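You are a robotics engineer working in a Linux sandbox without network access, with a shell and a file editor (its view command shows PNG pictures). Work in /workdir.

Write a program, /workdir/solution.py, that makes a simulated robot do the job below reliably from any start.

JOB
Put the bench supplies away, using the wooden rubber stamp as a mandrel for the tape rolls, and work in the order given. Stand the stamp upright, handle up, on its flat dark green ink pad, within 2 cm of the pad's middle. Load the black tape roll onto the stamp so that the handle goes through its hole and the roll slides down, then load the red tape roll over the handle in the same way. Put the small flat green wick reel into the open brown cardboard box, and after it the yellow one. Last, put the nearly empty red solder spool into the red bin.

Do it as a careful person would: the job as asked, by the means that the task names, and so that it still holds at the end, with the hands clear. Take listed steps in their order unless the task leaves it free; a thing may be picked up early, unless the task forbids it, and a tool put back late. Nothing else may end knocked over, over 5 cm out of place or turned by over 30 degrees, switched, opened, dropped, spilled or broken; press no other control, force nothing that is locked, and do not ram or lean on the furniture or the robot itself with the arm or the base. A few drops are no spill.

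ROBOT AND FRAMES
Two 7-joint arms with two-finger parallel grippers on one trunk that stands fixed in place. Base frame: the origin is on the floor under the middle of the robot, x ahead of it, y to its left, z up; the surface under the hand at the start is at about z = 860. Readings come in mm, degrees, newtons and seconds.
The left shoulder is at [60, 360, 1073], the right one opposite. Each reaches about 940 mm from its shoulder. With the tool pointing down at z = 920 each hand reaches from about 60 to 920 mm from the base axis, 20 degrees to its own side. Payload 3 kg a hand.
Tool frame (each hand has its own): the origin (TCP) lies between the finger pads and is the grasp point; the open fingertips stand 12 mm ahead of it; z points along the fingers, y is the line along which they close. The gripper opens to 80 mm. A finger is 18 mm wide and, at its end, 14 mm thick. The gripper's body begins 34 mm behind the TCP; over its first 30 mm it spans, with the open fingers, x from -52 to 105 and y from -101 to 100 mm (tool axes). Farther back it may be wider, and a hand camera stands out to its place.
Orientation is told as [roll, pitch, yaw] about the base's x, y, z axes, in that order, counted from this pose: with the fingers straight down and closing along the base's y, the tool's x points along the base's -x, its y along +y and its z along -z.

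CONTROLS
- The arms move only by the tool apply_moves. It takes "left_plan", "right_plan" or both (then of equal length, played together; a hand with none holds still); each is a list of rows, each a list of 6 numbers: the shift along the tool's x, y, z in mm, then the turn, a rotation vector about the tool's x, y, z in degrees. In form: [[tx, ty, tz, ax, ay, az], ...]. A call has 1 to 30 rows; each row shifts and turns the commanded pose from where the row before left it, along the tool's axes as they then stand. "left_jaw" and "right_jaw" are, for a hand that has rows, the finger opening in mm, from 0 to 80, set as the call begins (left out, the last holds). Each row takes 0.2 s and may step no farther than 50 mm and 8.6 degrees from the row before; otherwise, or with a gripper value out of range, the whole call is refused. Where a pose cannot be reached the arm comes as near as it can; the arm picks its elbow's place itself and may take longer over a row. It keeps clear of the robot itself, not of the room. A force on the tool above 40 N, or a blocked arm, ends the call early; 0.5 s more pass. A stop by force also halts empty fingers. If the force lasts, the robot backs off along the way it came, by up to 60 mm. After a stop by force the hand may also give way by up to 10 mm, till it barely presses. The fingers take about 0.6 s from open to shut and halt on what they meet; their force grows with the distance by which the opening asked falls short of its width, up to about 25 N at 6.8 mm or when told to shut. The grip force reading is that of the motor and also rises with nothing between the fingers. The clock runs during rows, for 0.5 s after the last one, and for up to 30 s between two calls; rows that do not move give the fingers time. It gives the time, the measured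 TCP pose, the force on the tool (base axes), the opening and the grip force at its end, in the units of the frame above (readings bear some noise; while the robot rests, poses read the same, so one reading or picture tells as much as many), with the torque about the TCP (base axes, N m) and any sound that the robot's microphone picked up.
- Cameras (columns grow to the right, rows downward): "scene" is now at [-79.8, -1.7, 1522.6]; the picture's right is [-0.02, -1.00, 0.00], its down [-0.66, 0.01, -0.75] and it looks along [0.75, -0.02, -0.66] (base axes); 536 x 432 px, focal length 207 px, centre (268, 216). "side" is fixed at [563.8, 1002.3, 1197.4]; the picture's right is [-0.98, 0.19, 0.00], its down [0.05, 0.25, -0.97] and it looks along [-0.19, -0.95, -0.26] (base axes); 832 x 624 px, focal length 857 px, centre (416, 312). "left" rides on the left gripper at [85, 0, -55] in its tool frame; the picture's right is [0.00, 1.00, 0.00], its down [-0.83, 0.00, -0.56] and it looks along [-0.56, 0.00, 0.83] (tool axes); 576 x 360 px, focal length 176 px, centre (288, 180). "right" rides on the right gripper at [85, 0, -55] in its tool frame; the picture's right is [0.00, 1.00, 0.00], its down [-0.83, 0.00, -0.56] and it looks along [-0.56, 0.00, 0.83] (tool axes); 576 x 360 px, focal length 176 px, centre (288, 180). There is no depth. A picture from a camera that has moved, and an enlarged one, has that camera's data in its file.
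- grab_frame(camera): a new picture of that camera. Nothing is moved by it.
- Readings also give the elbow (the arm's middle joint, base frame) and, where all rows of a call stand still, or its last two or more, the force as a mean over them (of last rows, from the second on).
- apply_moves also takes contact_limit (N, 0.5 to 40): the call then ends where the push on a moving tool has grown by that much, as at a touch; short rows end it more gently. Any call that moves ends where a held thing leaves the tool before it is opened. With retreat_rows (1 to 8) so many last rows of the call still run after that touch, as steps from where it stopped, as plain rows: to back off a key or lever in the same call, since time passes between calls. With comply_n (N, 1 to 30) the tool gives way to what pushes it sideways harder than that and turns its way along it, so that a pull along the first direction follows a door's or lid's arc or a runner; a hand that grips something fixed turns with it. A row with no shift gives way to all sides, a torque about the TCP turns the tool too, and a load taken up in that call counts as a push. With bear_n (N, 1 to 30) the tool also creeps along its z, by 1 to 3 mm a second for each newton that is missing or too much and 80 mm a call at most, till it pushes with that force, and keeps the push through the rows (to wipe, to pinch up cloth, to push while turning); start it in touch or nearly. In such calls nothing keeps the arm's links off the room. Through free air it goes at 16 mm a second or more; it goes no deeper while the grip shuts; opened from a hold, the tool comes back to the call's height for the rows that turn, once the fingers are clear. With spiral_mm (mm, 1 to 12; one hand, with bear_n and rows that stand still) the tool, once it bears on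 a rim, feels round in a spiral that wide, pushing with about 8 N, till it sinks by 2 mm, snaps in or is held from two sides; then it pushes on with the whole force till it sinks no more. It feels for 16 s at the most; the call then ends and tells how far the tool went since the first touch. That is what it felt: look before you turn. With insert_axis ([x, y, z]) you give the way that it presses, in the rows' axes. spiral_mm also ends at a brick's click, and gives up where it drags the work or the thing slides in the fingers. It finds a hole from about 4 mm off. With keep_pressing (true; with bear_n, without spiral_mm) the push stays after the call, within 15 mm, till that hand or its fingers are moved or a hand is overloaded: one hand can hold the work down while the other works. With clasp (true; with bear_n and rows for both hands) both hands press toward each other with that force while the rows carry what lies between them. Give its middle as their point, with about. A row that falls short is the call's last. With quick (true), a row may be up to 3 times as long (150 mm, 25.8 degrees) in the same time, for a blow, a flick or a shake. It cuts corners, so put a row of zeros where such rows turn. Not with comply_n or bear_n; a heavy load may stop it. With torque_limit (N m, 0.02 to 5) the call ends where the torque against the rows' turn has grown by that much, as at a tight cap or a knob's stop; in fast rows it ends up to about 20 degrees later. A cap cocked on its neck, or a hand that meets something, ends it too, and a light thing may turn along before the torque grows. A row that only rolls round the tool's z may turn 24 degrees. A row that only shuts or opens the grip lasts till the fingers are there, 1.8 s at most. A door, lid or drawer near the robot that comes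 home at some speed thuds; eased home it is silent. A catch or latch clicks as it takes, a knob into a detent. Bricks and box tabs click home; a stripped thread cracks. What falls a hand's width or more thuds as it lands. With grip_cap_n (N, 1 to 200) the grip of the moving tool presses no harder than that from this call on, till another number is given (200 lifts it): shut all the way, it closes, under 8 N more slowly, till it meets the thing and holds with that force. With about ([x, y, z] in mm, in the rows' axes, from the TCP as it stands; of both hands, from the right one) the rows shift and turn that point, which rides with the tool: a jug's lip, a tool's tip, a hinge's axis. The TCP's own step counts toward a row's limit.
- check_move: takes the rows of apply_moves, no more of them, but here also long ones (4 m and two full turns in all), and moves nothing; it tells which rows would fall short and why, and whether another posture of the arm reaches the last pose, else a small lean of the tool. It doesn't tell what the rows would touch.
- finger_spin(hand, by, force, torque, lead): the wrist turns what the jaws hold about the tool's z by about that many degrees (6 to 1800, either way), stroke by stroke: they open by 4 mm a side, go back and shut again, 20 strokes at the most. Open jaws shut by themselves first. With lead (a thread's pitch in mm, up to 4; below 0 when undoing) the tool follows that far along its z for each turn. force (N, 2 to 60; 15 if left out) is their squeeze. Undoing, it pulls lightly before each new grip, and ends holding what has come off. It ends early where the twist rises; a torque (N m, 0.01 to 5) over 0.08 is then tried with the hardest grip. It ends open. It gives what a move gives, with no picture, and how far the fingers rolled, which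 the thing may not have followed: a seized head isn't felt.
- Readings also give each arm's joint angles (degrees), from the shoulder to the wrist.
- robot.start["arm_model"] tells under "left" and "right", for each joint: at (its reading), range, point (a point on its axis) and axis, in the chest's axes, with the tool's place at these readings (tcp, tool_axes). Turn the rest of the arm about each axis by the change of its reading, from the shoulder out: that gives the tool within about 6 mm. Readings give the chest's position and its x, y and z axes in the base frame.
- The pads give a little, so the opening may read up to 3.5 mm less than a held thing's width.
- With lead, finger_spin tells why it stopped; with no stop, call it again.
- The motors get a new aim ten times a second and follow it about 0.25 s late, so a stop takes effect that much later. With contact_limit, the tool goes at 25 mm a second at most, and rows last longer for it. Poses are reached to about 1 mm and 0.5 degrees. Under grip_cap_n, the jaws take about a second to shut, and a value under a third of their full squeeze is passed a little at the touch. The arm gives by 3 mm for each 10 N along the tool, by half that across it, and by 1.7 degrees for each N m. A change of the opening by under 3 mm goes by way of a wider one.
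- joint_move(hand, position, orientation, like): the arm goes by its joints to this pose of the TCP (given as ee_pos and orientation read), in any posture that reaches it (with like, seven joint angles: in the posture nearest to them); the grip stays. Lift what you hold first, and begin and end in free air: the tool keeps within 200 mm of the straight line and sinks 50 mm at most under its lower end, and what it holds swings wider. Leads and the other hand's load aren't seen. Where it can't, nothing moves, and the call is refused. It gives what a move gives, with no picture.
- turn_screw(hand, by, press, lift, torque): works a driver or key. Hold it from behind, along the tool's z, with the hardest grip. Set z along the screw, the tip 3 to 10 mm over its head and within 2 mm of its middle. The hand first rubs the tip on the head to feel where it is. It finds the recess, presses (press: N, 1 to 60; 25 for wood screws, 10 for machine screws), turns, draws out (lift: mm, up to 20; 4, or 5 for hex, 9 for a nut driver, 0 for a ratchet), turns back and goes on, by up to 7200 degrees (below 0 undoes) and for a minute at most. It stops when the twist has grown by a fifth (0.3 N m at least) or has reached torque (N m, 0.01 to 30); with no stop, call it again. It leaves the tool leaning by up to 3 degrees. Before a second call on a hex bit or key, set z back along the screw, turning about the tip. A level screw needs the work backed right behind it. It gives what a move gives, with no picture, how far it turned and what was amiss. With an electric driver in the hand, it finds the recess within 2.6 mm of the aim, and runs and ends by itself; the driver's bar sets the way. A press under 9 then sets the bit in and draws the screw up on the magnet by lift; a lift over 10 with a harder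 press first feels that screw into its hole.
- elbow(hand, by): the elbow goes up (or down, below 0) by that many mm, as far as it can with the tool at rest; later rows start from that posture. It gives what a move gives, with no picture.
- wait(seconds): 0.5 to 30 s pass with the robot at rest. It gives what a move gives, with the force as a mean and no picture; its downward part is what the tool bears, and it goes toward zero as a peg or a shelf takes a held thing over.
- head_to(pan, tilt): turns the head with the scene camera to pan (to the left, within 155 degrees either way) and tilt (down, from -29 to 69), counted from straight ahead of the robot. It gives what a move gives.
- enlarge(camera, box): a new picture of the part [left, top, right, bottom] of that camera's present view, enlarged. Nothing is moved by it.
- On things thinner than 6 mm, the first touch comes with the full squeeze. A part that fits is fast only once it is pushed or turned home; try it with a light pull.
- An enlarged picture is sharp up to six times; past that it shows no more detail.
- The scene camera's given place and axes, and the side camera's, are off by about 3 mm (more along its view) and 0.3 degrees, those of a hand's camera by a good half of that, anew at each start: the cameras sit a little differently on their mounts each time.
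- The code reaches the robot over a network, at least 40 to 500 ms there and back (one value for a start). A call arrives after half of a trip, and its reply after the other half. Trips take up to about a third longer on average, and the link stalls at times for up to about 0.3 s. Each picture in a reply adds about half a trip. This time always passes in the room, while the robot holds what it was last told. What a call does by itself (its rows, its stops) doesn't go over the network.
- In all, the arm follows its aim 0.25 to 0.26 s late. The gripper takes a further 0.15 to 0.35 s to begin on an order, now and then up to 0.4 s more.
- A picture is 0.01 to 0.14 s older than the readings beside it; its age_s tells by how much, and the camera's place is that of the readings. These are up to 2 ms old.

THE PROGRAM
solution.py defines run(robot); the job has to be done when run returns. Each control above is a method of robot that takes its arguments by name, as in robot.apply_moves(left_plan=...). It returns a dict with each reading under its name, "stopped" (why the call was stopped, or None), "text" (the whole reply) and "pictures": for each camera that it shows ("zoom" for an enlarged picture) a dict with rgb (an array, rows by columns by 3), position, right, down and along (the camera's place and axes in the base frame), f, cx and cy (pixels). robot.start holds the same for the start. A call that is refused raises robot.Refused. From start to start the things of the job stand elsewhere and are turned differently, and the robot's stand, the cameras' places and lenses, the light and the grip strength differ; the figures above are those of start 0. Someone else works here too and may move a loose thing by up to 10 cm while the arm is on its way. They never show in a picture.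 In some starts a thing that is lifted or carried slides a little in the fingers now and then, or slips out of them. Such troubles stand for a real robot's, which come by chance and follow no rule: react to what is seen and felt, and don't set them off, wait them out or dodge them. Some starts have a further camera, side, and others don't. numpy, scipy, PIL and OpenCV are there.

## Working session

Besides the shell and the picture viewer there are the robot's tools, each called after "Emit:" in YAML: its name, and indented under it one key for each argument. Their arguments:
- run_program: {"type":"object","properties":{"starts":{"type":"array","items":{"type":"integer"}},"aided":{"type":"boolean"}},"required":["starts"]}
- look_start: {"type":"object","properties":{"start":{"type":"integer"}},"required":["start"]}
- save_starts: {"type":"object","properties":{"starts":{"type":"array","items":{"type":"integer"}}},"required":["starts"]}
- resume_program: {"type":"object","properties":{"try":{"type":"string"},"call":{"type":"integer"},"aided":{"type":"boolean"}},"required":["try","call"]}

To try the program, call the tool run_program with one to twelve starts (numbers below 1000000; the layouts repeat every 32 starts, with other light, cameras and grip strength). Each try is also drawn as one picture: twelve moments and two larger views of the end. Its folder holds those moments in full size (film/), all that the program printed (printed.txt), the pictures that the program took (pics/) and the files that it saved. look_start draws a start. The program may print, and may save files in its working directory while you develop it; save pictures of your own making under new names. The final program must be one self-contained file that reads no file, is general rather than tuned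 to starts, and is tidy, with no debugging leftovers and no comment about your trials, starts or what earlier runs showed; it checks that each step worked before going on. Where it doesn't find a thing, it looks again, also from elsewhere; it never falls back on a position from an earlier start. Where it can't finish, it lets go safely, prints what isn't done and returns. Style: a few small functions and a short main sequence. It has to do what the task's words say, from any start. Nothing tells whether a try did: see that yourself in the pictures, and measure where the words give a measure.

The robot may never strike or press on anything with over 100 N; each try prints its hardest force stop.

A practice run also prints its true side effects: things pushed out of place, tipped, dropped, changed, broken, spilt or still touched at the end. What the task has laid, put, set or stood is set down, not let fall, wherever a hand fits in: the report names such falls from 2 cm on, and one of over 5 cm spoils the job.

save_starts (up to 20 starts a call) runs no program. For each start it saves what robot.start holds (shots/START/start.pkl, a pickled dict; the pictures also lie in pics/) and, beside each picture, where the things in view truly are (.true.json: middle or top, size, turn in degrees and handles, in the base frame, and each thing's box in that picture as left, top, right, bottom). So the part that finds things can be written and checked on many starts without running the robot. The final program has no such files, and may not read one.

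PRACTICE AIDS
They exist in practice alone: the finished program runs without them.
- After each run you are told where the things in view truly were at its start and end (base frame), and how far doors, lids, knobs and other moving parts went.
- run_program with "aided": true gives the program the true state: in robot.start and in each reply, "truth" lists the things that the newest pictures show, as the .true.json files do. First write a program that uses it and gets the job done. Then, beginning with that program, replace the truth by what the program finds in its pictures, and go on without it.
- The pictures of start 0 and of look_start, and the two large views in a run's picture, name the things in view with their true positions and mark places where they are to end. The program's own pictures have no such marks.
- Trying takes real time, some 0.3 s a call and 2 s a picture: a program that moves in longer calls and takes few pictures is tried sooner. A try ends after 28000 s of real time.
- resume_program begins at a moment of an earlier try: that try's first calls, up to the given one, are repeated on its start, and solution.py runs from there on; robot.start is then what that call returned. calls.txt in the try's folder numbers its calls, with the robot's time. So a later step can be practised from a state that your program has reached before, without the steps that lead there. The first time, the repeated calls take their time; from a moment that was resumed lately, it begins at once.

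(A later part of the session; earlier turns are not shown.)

```bash
cd /workdir; grep -hv '^\s*$' runs/016_*/printed.txt
```

```text
(200, 17, 20) lost 4 of 28 61.4 61.0 60.4 60.5 61.5 60.4 59.8 60.4 60.8(LOST row 7 ( [ 0.  6. 80.])t0 61.5(LOST row 8 ( [-1. 30. 79.])t0 61.2 60.4 59.3 60.5(LOST row 7 ( [-0. 23. 79.])t0 61.3(LOST row 9 ( [-1. 32. 80.])t0 61.5 61.3 60.4 60.5 61.0 61.1 61.1 60.4 60.9 61.1 61.3 61.5 61.4
(10, 17, 20) lost 4 of 28 61.4 60.6 60.3 61.6 60.5 60.2 61.2 61.6(LOST row 9 ( [ 1. 31. 79.])t0 61.9 61.1 60.4 60.2(LOST row 9 ( [-1. 35. 80.])t0 61.1 61.7 60.6 61.1 60.3 61.2(LOST row 11  [ 0. 26. 81.])t0 61.3 62.0 60.3 60.0 61.5(LOST row 7 ( [-0. 17. 80.])t0 61.9 61.6 61.6 61.0 60.6
(200, 17, 7) lost 5 of 28 59.5(LOST row 22  [ 1. 40. 79.])t0 60.3 61.4 59.6 60.1 61.1(LOST row 11  [-0. -0. 59.])t0 61.2 60.9 60.7(LOST row 24  [-1. 28. 81.])t0 60.3 59.9 61.4 61.2 60.2(LOST row 7 ( [-0.  0. 36.])t0 61.3 59.6 61.4 61.4(LOST row 7 ( [ 1.  1. 37.])t0 61.5 61.1 60.6 61.3 61.3 61.0 60.9 60.0 60.6 61.1
(200, 14, 20) lost 3 of 28 60.5 61.3 61.1 60.6 61.2 61.0(LOST row 8 ( [-2. 31. 80.])t0 59.7 59.6 60.8 60.5 61.1 61.0 59.9 60.8 61.5(LOST row 8 ( [-0. 38. 80.])t0 61.6 61.1 61.5 61.0 60.4(LOST row 10  [ 1. 41. 80.])t0 61.7 61.4 60.6 59.7 60.7 61.4 61.6 61.3
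(200, 17, 20) lost 5 of 28 60.2 61.1 60.7 61.2 61.0 61.2 59.7(LOST row 15  [-1. -0.  8.])t0 60.0 60.3 61.1 61.0(LOST row 8 ( [ 0. 27. 80.])t0 59.4 60.6 61.2 60.0 61.0 60.2 59.1 60.5 60.7 60.7 60.8 60.9 59.9(LOST row 12  [ 0.  0. 78.])t0 60.9 60.8(LOST row 9 ( [ 0. 40. 80.])t0 60.5 61.0(LOST row 8 ( [ 1. 31. 79.])t0
(10, 17, 20) lost 6 of 28 61.6 61.7 61.6 61.8 59.9(LOST row 15  [ 2. -1. 14.])t0 59.5 61.0 61.4 61.4 60.1 60.2 61.1 62.0 60.6(LOST row 8 ( [-0. 17. 80.])t0 60.1(LOST row 10  [ 0. 40. 80.])t0 60.3 59.9 61.8 61.7(LOST row 9 ( [ 0. 35. 82.])t0 60.1 59.8 61.9 59.7 61.6 61.9 59.8(LOST row 8 ( [-1. 28. 79.])t0 61.8(LOST row 12  [ 2.  2. 79.])t0 61.6
(200, 17, 7) lost 4 of 28 61.0(LOST row 10  [-0. -2. 55.])t0 60.0 59.3 59.4 59.9 60.5 61.0 60.4 59.3 59.8 61.3 60.6 59.3 59.8 60.0(LOST row 30  [-3. -4. 54.])t0 60.1 61.4 61.2 59.5 60.6(LOST row 10  [-0.  0. 55.])t0 60.4 59.2(LOST row 18  [ 0. 27. 79.])t0 60.4 61.0 59.5 60.4 60.0 60.7
(200, 14, 20) lost 2 of 28 59.6 60.8(LOST row 12  [ 0.  3. 82.])t0 60.7 60.8 61.2(LOST row 9 ( [-0. 41. 80.])t0 60.9 59.4 59.3 60.2 61.0 60.5 59.3 59.9 60.8 60.6 61.1 60.6 59.4 60.8 61.2 60.9 60.6 61.3 60.3 61.1 59.3 60.1 59.3
```

```bash
cd /workdir/dev; ls; ls parts; wc -l parts/*; cat build.sh; ls ../runs
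```

```text
E.pkl
aided1.py
build.sh
common.py
conv.py
ed.py
events.py
exp.py
fix.py
lib.py
m1.png
m2.png
m3.png
mont.py
o1.txt
o2.txt
parts
parts_v1
show.py
showlog.py
slips.py
stats.py
stress.py
t1.py
t2.py
t_black.py
t_cal.py
t_close.py
t_dims.py
t_fit.py
t_free.py
t_glob.py
t_held.py
t_opt.py
t_panel.py
t_plan.py
t_stamp.py
t_tune.py
worlds.pkl
a_shapes.py
b_vision.py
c_hand.py
d_cell.py
e_job.py
z_debug.py
  173 parts/a_shapes.py
  170 parts/b_vision.py
  159 parts/c_hand.py
  127 parts/d_cell.py
  302 parts/e_job.py
  112 parts/z_debug.py
 1043 total
#!/bin/bash
# build.sh [final | "['stamp', ...]" seed]
cd /workdir/dev
if [ "$1" = final ]; then cat parts/[a-y]_*.py > ../solution.py; else cat parts/[a-z]_*.py | sed "s/^_DROPS = \[\]/_DROPS = ${1:-[]}/; s/^_SEED = 0/_SEED = ${2:-0}/" > ../solution.py; fi
python -c "import ast;ast.parse(open('/workdir/solution.py').read())" && wc -l ../solution.py
003_start0
004_start0
005_start1
005_start2
005_start3
005_start4
005_start5
005_start6
006_start0
006_start5
006_start9
007_start0
007_start19
007_start2
007_start9
008_start0
008_start9
009_start0
010_start1
010_start10
010_start19
010_start3
010_start4
010_start5
010_start6
010_start7
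010_start8
010_start9
011_start0
012_start11
012_start12
012_start13
012_start14
013_start13
013_start14
014_start11
014_start14
015_start15
015_start16
015_start17
015_start18
016_start12
016_start14
```

```bash
cd /workdir/dev; cat parts/a_shapes.py parts/b_vision.py
```

```text
"""Put the bench supplies away: stamp on its pad, tapes on the stamp, reels in the box, spool in the bin.

Things are found by fitting their shapes to the colours in the hand cameras' pictures.
Lengths are in mm and angles in degrees, in the base frame. A pose is [x, y, z, roll, pitch, yaw],
of a hand's grasp point or of a thing's middle.
"""
import itertools
from collections import deque, namedtuple

import cv2
import numpy as np
from scipy.optimize import minimize
from scipy.spatial import ConvexHull
from scipy.spatial.transform import Rotation

BENCH = 860.0
CARRY = 950.0
HOVER = 1000.0
ATTEMPTS = 30

# What goes where, how high over the bench that bears it, and how far off its middle it may be.
Step = namedtuple("Step", "thing target height slack")
STEPS = [Step("stamp", "pad", 10.5, 14), Step("black tape", "stamp", 23, 14), Step("red tape", "stamp", 23, 14),
         Step("green reel", "box", 4, 45), Step("yellow reel", "box", 4, 45), Step("spool", "bin", 4, 30)]

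# The grasp point over the thing's foot, its width there, the fingers' opening and force, the hand's greatest lean.
Grip = namedtuple("Grip", "height width opening force lean")
GRIPS = {"stamp": Grip(27.8, 11, 50, 12, 14), "lying stamp": Grip(47, 25, 50, 200, 66),
         "black tape": Grip(17, 61, 80, 200, 66), "red tape": Grip(17, 61, 80, 200, 66),
         "green reel": Grip(14, 45, 64, 200, 66), "yellow reel": Grip(14, 45, 64, 200, 66),
         "spool": Grip(42, 61, 80, 200, 66)}


# ---------------------------------------------------------------- shapes

def drum(*rings, y=0.0):
    """Corner points of a round convex body, from (radius, height) rings."""
    a = np.linspace(0, 2 * np.pi, 28, endpoint=False)
    return np.vstack([np.c_[r * np.cos(a), y + r * np.sin(a), np.full_like(a, z)] for r, z in rings])


def block(xs, ys, zs):
    return np.array(list(itertools.product(xs, ys, zs)), float)


def tape(colour):
    return [(colour, drum((31, 0), (31, 19))), ("core", drum((20.3, 19))), ("core", drum((20.3, 0)))]


def reel(colour):
    return [(colour, drum((21.5, 0), (23, 2), (23, 7), (21.5, 9))), ("label", drum((16, 9)))]


def flange(outer, inner):
    return [("red", drum((31, outer), (31, inner))), ("label", drum((22, outer))),
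            ("red", drum((6, outer + (outer - inner) / 20)))]


def tray(colour, x, y, z):
    walls = [block((s * x, s * (x - 3)), (-y, y), (0, z)) for s in (1, -1)]
    walls += [block((-x, x), (s * y, s * (y - 3)), (0, z)) for s in (1, -1)]
    return [(colour, part) for part in [block((-x, x), (-y, y), (0, 3))] + walls]


def finger_pad(side):
    return "black", np.vstack([block((-9, 9), (side * 40.5, side * 49), (17.5,)),
                               block((-6, 6), (side * 40, side * 49.3), (0,))])


# Each shape is a list of convex parts with their colours, the first in the colour that is looked for.
SHAPES = {
    "fingers": [finger_pad(1), finger_pad(-1)],
    "panel": [("red", drum((19, 81), (19, 90), (13, 92.5))), ("red", drum((12, 59), (12, 62), (2, 80), y=65))],
    "bin": tray("red", 55, 40, 35),
    "box": tray("wood", 60, 42.5, 40),
    "spool": flange(42, 40) + flange(0, 2) + [("any", drum((18, 2), (18, 40)))],
    "red tape": tape("red"),
    "black tape": tape("dark"),
    "pad": [("green", block((-27.6, 27.6), (-18.6, 18.6), (8, 10.5)))],
    "green reel": reel("green"),
    "yellow reel": reel("yellow"),
    "stamp": [("wood", block((-20, 20), (-8.8, 8.8), (12,))), ("any", block((-20, 20), (-8.8, 8.8), (3, 12))),
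              ("wood", drum((5.1, 12), (5.1, 33))), ("wood", drum((5.1, 33), (12.5, 47), (10.7, 60)))],
}
HALF = {name: max(part[:, 2].max() for _, part in parts) / 2 for name, parts in SHAPES.items()}
THINGS = [name for name in SHAPES if name != "fingers"]
TRAYS = ("bin", "box")
OBLONG = TRAYS + ("pad", "stamp")

# The fixed equipment and the free bench before it, counted from under the panel's emergency stop.
EQUIPMENT = [block((-55, 55), (-110, 320), (0, 52)),      # control panel
             block((-16, 16), (45, 305), (0, 80)),        # its switches
             block((-22, 22), (-22, 22), (0, 93)),        # emergency stop
             block((25, 160), (355, 1400), (0, 95)),      # conveyor
             block((-35, 25), (775, 910), (0, 90)),       # air cylinders and hoses
             block((-90, -40), (1215, 1265), (0, 900))]   # post
FREE_BENCH = np.array([[-345, -20], [-110, 1200]])


def axes(pose):
    return Rotation.from_euler("xyz", pose[..., 3:], degrees=True).as_matrix()


def pose_of(point, matrix):
    roll, yaw = np.arctan2(matrix[2, 1], matrix[2, 2]), np.arctan2(matrix[1, 0], matrix[0, 0])
    return np.r_[point, np.degrees([roll, np.arcsin(np.clip(-matrix[2, 0], -1, 1)), yaw])]


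def nudged(pose, change):
    """A pose after a shift and a turn (a rotation vector), both in base axes."""
    if not change[3:].any():
        return pose + change
    return pose_of(pose[:3] + change[:3], Rotation.from_rotvec(change[3:], degrees=True).as_matrix() @ axes(pose))


def levelled(pose):
    return np.r_[pose[:3], 180 * np.round(pose[3:5] / 180), pose[5]]


def at_height(pose, z):
    return np.r_[pose[:2], z, pose[3:]]


def apart(a, b):
    return float(np.hypot(*(a[:2] - b[:2])))


def posed(name, pose):
    """The parts of a shape in the base frame."""
    turn = axes(pose)
    return [(colour, (part - [0, 0, HALF[name]]) @ turn.T + pose[:3]) for colour, part in SHAPES[name]]


def corners(name, pose):
    return np.vstack([part for _, part in posed(name, pose)])


def top(name, pose):
    return corners(name, pose)[:, 2].max()


def bottom(name, pose):
    return min(corners(name, pose)[:, 2].min(), pose[2] - HALF[name] * axes(pose)[2, 2])


def resting(name, pose, z=BENCH):
    """The pose raised or lowered until the thing rests at that height."""
    return at_height(pose, pose[2] + z - bottom(name, pose))


def upward(name, pose):
    """The axis of a thing; the round ones may be either way up."""
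    axis = axes(pose)[:, 2]
    return -axis if axis[2] < 0 and name not in OBLONG else axis


def tilt(name, pose):
    return np.degrees(np.arccos(np.clip(upward(name, pose)[2], -1, 1)))


def beside(points, part):
    """How far points lie outside a part, seen from above (below 0: over it)."""
    edges = ConvexHull(part[:, :2], qhull_options="QJ").equations
    return (points[..., :2] @ edges[:, :2].T + edges[:, 2]).max(-1)


def clearance(points, parts):
    """For each set of points, the least room to the parts when it comes straight down."""
    room = np.full(points.shape[:-2], 50.0)
    for part in parts:
        if beside(points[..., 0, :], part).min() < 300:
            room = np.minimum(room, np.maximum(beside(points, part), points[..., 2] - part[:, 2].max()).min(-1))
    return room


# ---------------------------------------------------------------- seeing

BACK, OWN, MARK, UNKNOWN = range(4)
PATCH = 200
GOOD = 0.58
SLIDES = np.eye(6)[:2]
SPIN, TIPS = 2 * np.eye(6)[5], 2 * np.eye(6)[3:5]


def ramp(value, low, high):
    return np.clip((value - low) / (high - low), 0, 1)


def colour_maps(rgb):
    """How far each pixel has each colour (0 to 1), with the bench's grey taken as white."""
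    rgb = np.float32(rgb)
    grey = rgb[(rgb.min(2) > 0.7 * rgb.max(2)) & (rgb.max(2) > 70) & (rgb.max(2) < 250)]
    white = np.percentile(grey, 60, axis=0) if len(grey) > 500 else np.full(3, 180)
    hue, sat, value = cv2.split(cv2.cvtColor(rgb / np.float32(white), cv2.COLOR_RGB2HSV))

    def tint(middle, width, full):
        off = np.abs((hue - middle + 180) % 360 - 180)
        return ramp(off, width + 3, width - 3) * ramp(sat, 0.3 * full, 0.7 * full)

    return {"red": tint(-2, 17, 0.6), "wood": tint(27, 11, 0.5), "yellow": tint(53, 13, 0.6),
            "green": tint(135, 40, 0.3) * ramp(value, 0.1, 0.2), "core": tint(38, 16, 0.4),
            "black": ramp(value, 0.6, 0.45) * ramp(sat, 0.2, 0.1),
            "dark": ramp(value, 0.75, 0.55) * ramp(sat, 0.25, 0.15)}


def fill(canvas, pixels, label):
    fixed = np.int32(np.clip(pixels - 0.5, -3e4, 3e4) * 16)
    cv2.fillConvexPoly(canvas, cv2.convexHull(fixed), label, shift=4)


def sample(image, pixels):
    return cv2.remap(image, np.float32(pixels - 0.5), None, cv2.INTER_LINEAR)


class View:
    """One picture, sorted into colours, with its camera."""

    def __init__(self, picture):
        self.eye = np.array(picture["position"], float)
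        self.axes = np.array([picture["right"], picture["down"], picture["along"]], float)
        self.focal, self.centre = picture["f"], np.array([picture["cx"], picture["cy"]])
        self.colours = colour_maps(picture["rgb"])
        self.open = np.ones(picture["rgb"].shape[:2], np.uint8)

    def project(self, points):
        local = (points - self.eye) @ self.axes.T
        return self.centre + self.focal * local[..., :2] / np.maximum(local[..., 2:], 1)

    def ways(self, pose):
        """Pose changes that move a thing across, down and deeper into the picture."""
        ray = (pose[:3] - self.eye) / np.linalg.norm(pose[:3] - self.eye)
        return [np.r_[way, 0, 0, 0] for way in (self.axes[0], np.cross(ray, self.axes[0]), 2 * ray)]


class Match:
    """Compares one shape with a patch of a view, among the parts of the other things."""

    def __init__(self, view, name, pose, others, margin):
        self.view, self.name, self.colour = view, name, SHAPES[name][0][0]
        pixels = view.project(corners(name, pose))
        per_mm = view.focal / max((pose[:3] - view.eye) @ view.axes[2], 30)
        size = np.ptp(pixels, axis=0).max() + 2 * margin * per_mm
        self.corner, self.scale = (pixels.min(0) + pixels.max(0) - size) / 2, PATCH / size
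        self.halo = 2 * int(6 * per_mm * self.scale) + 3
        grid = self.corner + (np.dstack(np.mgrid[:PATCH, :PATCH][::-1]) + 0.5) / self.scale
        self.seen, self.open = sample(view.colours[self.colour], grid), sample(view.open, grid) > 0
        self.core = sample(view.colours["core"], grid) if "tape" in name else 0
        stray = self.seen * (0.2 if self.colour == "dark" else 1)  # the bench's slots and shadows are dark too
        self.costs = np.stack([stray, 1 - self.seen, self.seen - self.core, np.minimum(1 - self.seen, 0.3)]) * self.open
        self.cells = np.arange(PATCH * PATCH)
        self.backdrop = []
        for colour, part in others:
            alike = colour == self.colour or (colour, self.colour) == ("core", "wood")
            outline = self.outline(part)
            if (outline.max(0) > 0).all() and (outline.min(0) < PATCH).all():
                self.backdrop.append((part[:, 2].max(), outline, UNKNOWN if alike else BACK))

    def outline(self, part):
        return (self.view.project(part) - self.corner) * self.scale

    def draw(self, pose, alone=False):
        """What each pixel of the patch should show: near parts cover far ones, and high things low ones."""
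        labels, parts = {self.colour: OWN, "any": UNKNOWN}, posed(self.name, pose)
        if self.name not in TRAYS:
            parts.sort(key=lambda item: -np.linalg.norm(item[1].mean(0) - self.view.eye))
        heights = itertools.accumulate((part[:, 2].max() for _, part in parts), max)
        layers = [(z, self.outline(part), labels.get(colour, MARK)) for z, (colour, part) in zip(heights, parts)]
        canvas = np.zeros((PATCH, PATCH), np.uint8)
        for _, outline, label in sorted(layers + ([] if alone else self.backdrop), key=lambda layer: layer[0]):
            fill(canvas, outline, label)
        return canvas

    def cost(self, pose):
        return self.costs.take(self.draw(pose).ravel().astype(int) * PATCH * PATCH + self.cells).sum()

    def refine(self, pose, ways, *steps):
        """Walks downhill along the given pose changes, afresh with each length of step."""
        for step in steps:
            simplex = step * np.eye(len(ways) + 1)[:, 1:]
            best = minimize(lambda amounts: self.cost(nudged(pose, amounts @ ways)), simplex[0], method="Nelder-Mead",
                            options={"initial_simplex": simplex, "xatol": step / 4, "fatol": np.inf})
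            pose = nudged(pose, best.x @ ways)
        return pose

    def quality(self, pose):
        """Near 1 where the colour fills the shape, but neither its labels nor its surroundings."""
        labels, whole = self.draw(pose), self.draw(pose, alone=True)
        own, marks = (labels == OWN) & self.open, (labels == MARK) & self.open
        if own.sum() < max(0.25 * (whole == OWN).sum(), 50):
            return 0.0
        if self.colour == "dark":
            return float(self.seen[own].mean() * ramp(self.core[marks].sum(), 0, 0.25 * marks.sum() + 1))
        halo = (cv2.dilate(whole, np.ones((self.halo, self.halo))) > 0) & (labels == BACK) & self.open
        stray = [self.seen[region].mean() for region in (marks, halo) if region.sum() > 20]
        return float(self.seen[own].mean() * np.prod(1 - np.array(stray)))


def fit(view, name, starts, others, free=False):
    """The best pose near the given ones, with its quality. Only a free fit changes height and tilt."""
    ways = [*view.ways(starts[0]), *TIPS] if free else [*SLIDES]
    if name in OBLONG or free:
        ways.append(SPIN)
    match = Match(view, name, starts[0], others, margin=25)
    pose = min((match.refine(start, ways, 8) for start in starts), key=match.cost)
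    match = Match(view, name, pose, others, margin=12)
    pose = match.refine(pose, ways, 4, 1)
    if not BENCH - 12 < pose[2] < BENCH + 110 or apart(pose, starts[0]) > 80:
        return pose, 0.0
    if free and bottom(name, pose) < BENCH + 6:
        return fit(view, name, [resting(name, levelled(pose) if tilt(name, pose) < 10 else pose)], others)
    return pose, match.quality(pose)


def stances(name, x, y, free):
    """The ways in which a thing may rest on the bench at a place; if free, also toppled."""
    turns = [(0, yaw) for yaw in ((0, 45, 90, 135) if name in OBLONG else (0,))]
    if free:
        turns += [(88, yaw) for yaw in range(0, 360, 45)] + ([(180, 0)] if "reel" in name else [])
    return [resting(name, np.array([x, y, 0, roll, 0, yaw])) for roll, yaw in turns]


def search(view, name, area, others, free=False):
    """The best pose anywhere in an area [[x0, x1], [y0, y1]] of the bench, with its quality."""
    colour, part = SHAPES[name][0]
    x, y = np.meshgrid(np.arange(*area[0], 4.0), np.arange(*area[1], 4.0), indexing="ij")
    unclaimed = view.open.copy()
    for other, points in others:
        if other in (colour, "core"):
            fill(unclaimed, view.project(points), 0)
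    places = np.dstack([x, y, np.full_like(x, BENCH + 1.4 * HALF[name])])
    density = sample(view.colours[colour] * unclaimed, view.project(places))
    density = cv2.GaussianBlur(density, (0, 0), 1 + np.ptp(part[:, 1]) / 10)
    best = None, 0.0
    for _ in range(5):
        i, j = np.unravel_index(density.argmax(), density.shape)
        if density[i, j] < 0.08 or best[1] > 0.85:
            break
        pose, quality = fit(view, name, stances(name, x[i, j], y[i, j], free), others, free)
        inside = (area[:, 0] - 30 < pose[:2]).all() and (pose[:2] < area[:, 1] + 30).all()
        if quality > best[1] and inside and all(beside(pose, points) > 0 for other, points in others if other == colour):
            best = pose, quality
        density[np.hypot(x - x[i, j], y - y[i, j]) < 55] = 0
    return best
```

```bash
cd /workdir/dev; cat parts/c_hand.py parts/d_cell.py
```

```text
# ---------------------------------------------------------------- the arms

def tool_axes(pose):
    return axes(pose) @ np.diag([-1.0, 1, -1])


def from_tool(points, poses):
    """Points of the tool frame in the base frame, for one hand pose or for many."""
    return points @ np.swapaxes(tool_axes(poses), -1, -2) + poses[..., None, :3]


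def hand_outline(gap):
    """Convex parts of the gripper that its own camera sees, in the tool frame."""
    parts = [block((-21, 21), (-101, 101), (-33, -60))]
    for side in (1, -1):
        tip, root = side * (gap / 2 + np.array([-1, 15])), side * (gap / 2 + np.array([13, 41]))
        parts += [block((-11, 11), tip, (13, -7)),
                  np.vstack([block((-11, 11), tip, (-4,)), block((-15, 15), root, (-34,))])]
    return parts


def hand_underside(gap):
    """Points on all that the hand and wrist could touch with on their way down, in the tool frame."""
    faces = [block(np.linspace(-20, 20, 7), np.linspace(-101, 101, 35), (-34,)),
             block(np.linspace(-54, -30, 5), np.linspace(-21, 21, 7), (-42,)),
             block(np.linspace(72, 107, 7), np.linspace(-13, 13, 5), (-46,)),
             drum((55, -100), (130, -207))]
    for z, out in ((12, 0), (12, 5), (12, 10), (12, 14), (4, 14), (-4, 14), (-10, 18.5), (-16, 23), (-21, 26.5)):
        faces.append(block(np.linspace(-9, 9, 4), (gap / 2 + out, -gap / 2 - out), (z,)))
    return np.vstack(faces)


def over_bench(pose):
    return from_tool(hand_underside(80), pose)[:, 2].min() > BENCH


class Arm:
    def __init__(self, robot, name):
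        self.robot, self.name, self.side = robot, name, 1 if name == "left" else -1
        self.shoulder = np.array([60.0, 360 * self.side, 1073])
        self.mount_errors = []
        self.missed = deque(maxlen=3)  # poses that it lately failed to get to
        self.read(robot.start)

    def read(self, reply):
        self.pose = np.array([*reply[f"{self.name}_ee_pos"], *reply[f"{self.name}_orientation"]], float)
        middle = self.middle_yaw(self.pose)
        self.pose[5] = middle + (self.pose[5] - middle + 180) % 360 - 180
        self.gap = reply[f"{self.name}_finger_gap"]

    def middle_yaw(self, point):
        """The yaw in the middle of the wrist's range."""
        x, y = point[:2] - self.shoulder[:2]
        return np.degrees(np.arctan2(y, x)) - 45 * self.side

    def yaws(self, point):
        return self.middle_yaw(point) + np.arange(-144, 145, 4)

    def reaches(self, pose):
        along = tool_axes(pose)[:, 2]
        flange = pose[:3] - 207 * along - self.shoulder
        wrist = np.hypot(np.linalg.norm(np.cross(flange, along)) - 88, flange @ along)
        return wrist < 708 and abs(pose[5] - self.middle_yaw(pose)) < 146 and self.side * pose[1] > -260

    def awkwardness(self, pose):
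        """Grows with the turn to a pose, near the ends of the wrist's range, and where the arm failed before."""
        strain = max(abs(pose[5] - self.middle_yaw(pose)) - 100, 0)
        failures = sum(apart(pose, missed) < 30 and abs(pose[5] - missed[5]) < 25 for missed in self.missed)
        return 0.01 * abs(pose[5] - self.pose[5]) + 0.15 * strain + 15 * failures

    def move(self, *goals, step=40, jaw=None, **options):
        """Goes straight through the goals; gives the reason if it was stopped."""
        path = [self.pose]
        for goal in goals:
            change = goal - path[-1]
            count = max(np.linalg.norm(change[:3]) / step, np.linalg.norm(change[3:]) / 7.5, 1)
            path += list(np.linspace(path[-1], goal, int(np.ceil(count)) + 1)[1:])
        rows = [[*tool_axes(a).T @ (b[:3] - a[:3]),
                 *Rotation.from_matrix(tool_axes(a).T @ tool_axes(b)).as_rotvec(degrees=True)]
                for a, b in zip(path, path[1:])]
        if jaw is not None:
            options[f"{self.name}_jaw"] = float(jaw)
        for first in range(0, len(rows), 30):
            plan = {f"{self.name}_plan": np.array(rows[first:first + 30]).tolist()}
            try:
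                reply = self.robot.apply_moves(**plan, **options)
            except self.robot.Refused:
                return "refused"
            self.read(reply)
            if reply["stopped"]:
                return reply["stopped"]
        return None

    def settle(self, goal, within=1.5, **options):
        """Goes to the goal and corrects by the measured pose; true if it got there."""
        for tolerance in (within, within, within, 4):
            if self.move(goal, **options):
                break
            if np.linalg.norm(self.pose - goal) < tolerance:
                return True
        self.missed.append(goal)
        return False

    def jaws(self, opening, **options):
        return self.move(self.pose, self.pose, jaw=opening, **options)

    def travel(self, goal, jaw=None):
        """With an empty hand: up, and over to a goal that is high enough to be free."""
        if self.pose[2] < HOVER - 10:
            self.move(at_height(self.pose, HOVER), step=20)
        return self.settle(goal, within=4, jaw=jaw)

    def park(self):
        place = np.array([430.0, 480 * self.side, 1170, 0, 0, 0])
        if np.linalg.norm(self.pose - place) > 20:
            self.travel(place, jaw=80)

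    def look(self):
        """A view from the hand's camera. How that sits on its mount is measured on the open fingers."""
        view = View(self.robot.grab_frame(camera=self.name)["pictures"][self.name])
        if self.gap > 79 and len(self.mount_errors) < 7:
            expected = np.r_[from_tool(np.array([[0, 0, 12 - HALF["fingers"]]]), self.pose)[0], self.pose[3:]]
            match = Match(view, "fingers", expected, [], margin=10)
            seen = match.refine(expected, view.ways(expected), 2, 0.5)
            if match.quality(seen) > 0.7:
                self.mount_errors.append(tool_axes(self.pose).T @ (seen - expected)[:3])
        if self.mount_errors:
            view.eye -= tool_axes(self.pose) @ np.median(self.mount_errors, axis=0)
        for part in hand_outline(self.gap):
            fill(view.open, view.project(from_tool(part, self.pose)), 0)
        return view


class Hold:
    """How a thing sits in a hand, centred and squared by the fingers."""

    def __init__(self, name, grip, thing, hand):
        self.name, self.grip = name, grip
        to_tool = tool_axes(hand).T
        self.offset = to_tool @ (thing[:3] - hand[:3]) * [1, 0, 1]
        x, _, z = to_tool @ upward(name, thing)
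        self.pitch = np.degrees(np.arctan2(x, -z))  # of the hand, when the thing is upright
        upright = tool_axes(np.array([0, 0, 0, 0, self.pitch, 0]))
        self.turn = upright.T @ axes(levelled(pose_of(np.zeros(3), upright @ to_tool @ axes(thing))))

    def thing(self, hand):
        return pose_of(hand[:3] + tool_axes(hand) @ self.offset, tool_axes(hand) @ self.turn)

    def hands(self, foot, yaws):
        """Hand poses that stand the thing on that point, as upright as the bench lets the hand hold it."""
        for pitch in np.linspace(self.pitch, 0, 25):
            thing = self.thing(np.array([0, 0, 0, 0, pitch, 0]))
            z = foot[2] - bottom(self.name, thing)
            if abs(pitch) < 22 or over_bench(np.array([0, 0, z, 0, pitch, 0])):
                break
        turns = zip(yaws, np.cos(np.radians(yaws)), np.sin(np.radians(yaws)))
        return [np.array([foot[0] - thing[0] * c, foot[1] - thing[0] * s, z, 0, pitch, yaw]) for yaw, c, s in turns]


# ---------------------------------------------------------------- what is known of the bench

LOOKOUTS = [(x, y, z) for x, z in ((520, 1170), (620, 1100), (480, 1060)) for y in (-380, -120, 380, 120)]


class Cell:
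    """The arms, where the things are, what rests on what, and what is held."""

    def __init__(self, robot):
        self.robot = robot
        self.arms = [Arm(robot, "left"), Arm(robot, "right")]
        self.busy = self.arms[1]
        self.poses = {}
        self.support = {}
        self.hold = None
        self.missing = set(THINGS)  # to be looked for
        self.unsure = set()         # may lie in any way

    def riders(self, name):
        """The things that were put on or into this one, and those on them."""
        direct = [thing for thing, base in self.support.items() if base == name]
        return direct + [rider for thing in direct for rider in self.riders(thing)]

    def parts(self, *but):
        return [part for name, pose in self.poses.items() if name not in but for part in posed(name, pose)]

    def obstacles(self, *but):
        corner = np.r_[self.poses["panel"][:2], BENCH]
        return [part for _, part in self.parts("panel", *but)] + [part + corner for part in EQUIPMENT]

    def obstacles_at(self, name, foot, *but):
        """What the hand has to mind when it holds a thing with its foot there."""
        mandrel = ["stamp"] if apart(self.poses["stamp"], foot) < 14 else []
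        return [part for part in self.obstacles(name, *mandrel, *but) if part[:, 2].max() > foot[2] + 3]

    def area(self):
        return FREE_BENCH + self.poses["panel"][:2, None]

    def lose(self, name):
        self.support.pop(name, None)
        self.missing.add(name)
        if name in GRIPS:
            self.unsure.add(name)

    def notice(self, view, name, anywhere=True):
        """Takes a thing's pose from a view; true if it shows there."""
        old, riders, free = self.poses.get(name), self.riders(name), name in self.unsure
        pose, quality = (None, 0) if old is None else fit(view, name, [old], self.parts(name), free)
        if (name in self.missing or quality < (0.8 if free else GOOD)) and anywhere and name not in self.support:
            area = np.array([[550, 1000], [-900, -300]]) if name == "panel" else self.area()
            found = search(view, name, area, self.parts(name, *riders), free)
            pose, quality = max((pose, quality), found, key=lambda result: result[1])
        if quality < GOOD:
            return False
        self.poses[name] = pose
        self.missing.discard(name)
        if riders and apart(pose, old) > 8:
            for rider in riders:
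                self.poses[rider] = self.poses[rider] + np.r_[(pose - old)[:2], 0, 0, 0, 0]
        return True

    def notice_held(self, view, arm):
        """Measures how the held thing sits in the fingers; true if it shows there."""
        name, pose = self.hold.name, self.hold.thing(arm.pose)
        x, y, _ = tool_axes(arm.pose).T
        deeper = view.ways(pose)[2][:3]
        ways = [np.r_[way, 0, 0, 0] for way in (np.cross(deeper / 2, y), deeper)] + [np.r_[0, 0, 0, 2 * y]]
        match = Match(view, name, pose, self.parts(name), margin=20)
        self.poses[name] = pose = pose if name == "stamp" else match.refine(pose, ways, 4, 1)
        if match.quality(pose) < GOOD:
            return False
        self.hold = Hold(name, self.hold.grip, pose, arm.pose)
        return True

    def observe(self, arm):
        """A view, with the held thing and the loose things nearby measured in it; none if the held one isn't seen."""
        view = arm.look()
        if self.hold and not self.notice_held(view, arm):
            return None
        for name in set(THINGS[1:]) - set(self.support) - self.unsure - {self.hold and self.hold.name}:
            if apart(self.poses[name], view.eye + 60 * view.axes[2]) < 200:
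                self.notice(view, name, anywhere=False)
        return view

    def watch(self, arm, name):
        """Looks until a thing shows twice running at the same place; true if it does."""
        for _ in range(10):
            before = self.poses[name]
            view = self.observe(arm)
            if view is None:
                return False
            if not self.notice(view, name):
                self.lose(name)
                return False
            if apart(before, self.poses[name]) < 2.5:
                return True
        return False

    def stays(self, view, name, place):
        """True if a thing, or one that rests on it, still shows at its place."""
        for thing in [name] + self.riders(name):
            pose, quality = fit(view, thing, [self.poses[thing]], self.parts(thing))
            if quality > GOOD and apart(pose, place if thing == name else self.poses[thing]) < 6:
                return True
        return False

    def survey(self):
        """Looks for the missing things: near their last places, then all over the bench; true once all have shown."""
        last = [self.poses[name] for name in THINGS if name in self.missing and name in self.poses]
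        for x, y, z in [(min(pose[0], 700) + 20, pose[1], 1030) for pose in last] + LOOKOUTS:
            if not self.missing:
                break
            arm = self.take(self.busy if self.busy.side * y > -150 else self.arms[int(y < 0)])
            arm.travel(np.array([x, y, z, 0, 0, 0.0]), jaw=80)
            view = arm.look()
            for name in THINGS:
                if name in self.missing and (name == "panel" or "panel" in self.poses):
                    self.notice(view, name)
        return not self.missing

    def take(self, arm):
        """Makes room for one arm by parking the other."""
        self.arms[arm is self.arms[0]].park()
        self.busy = arm
        return arm
```

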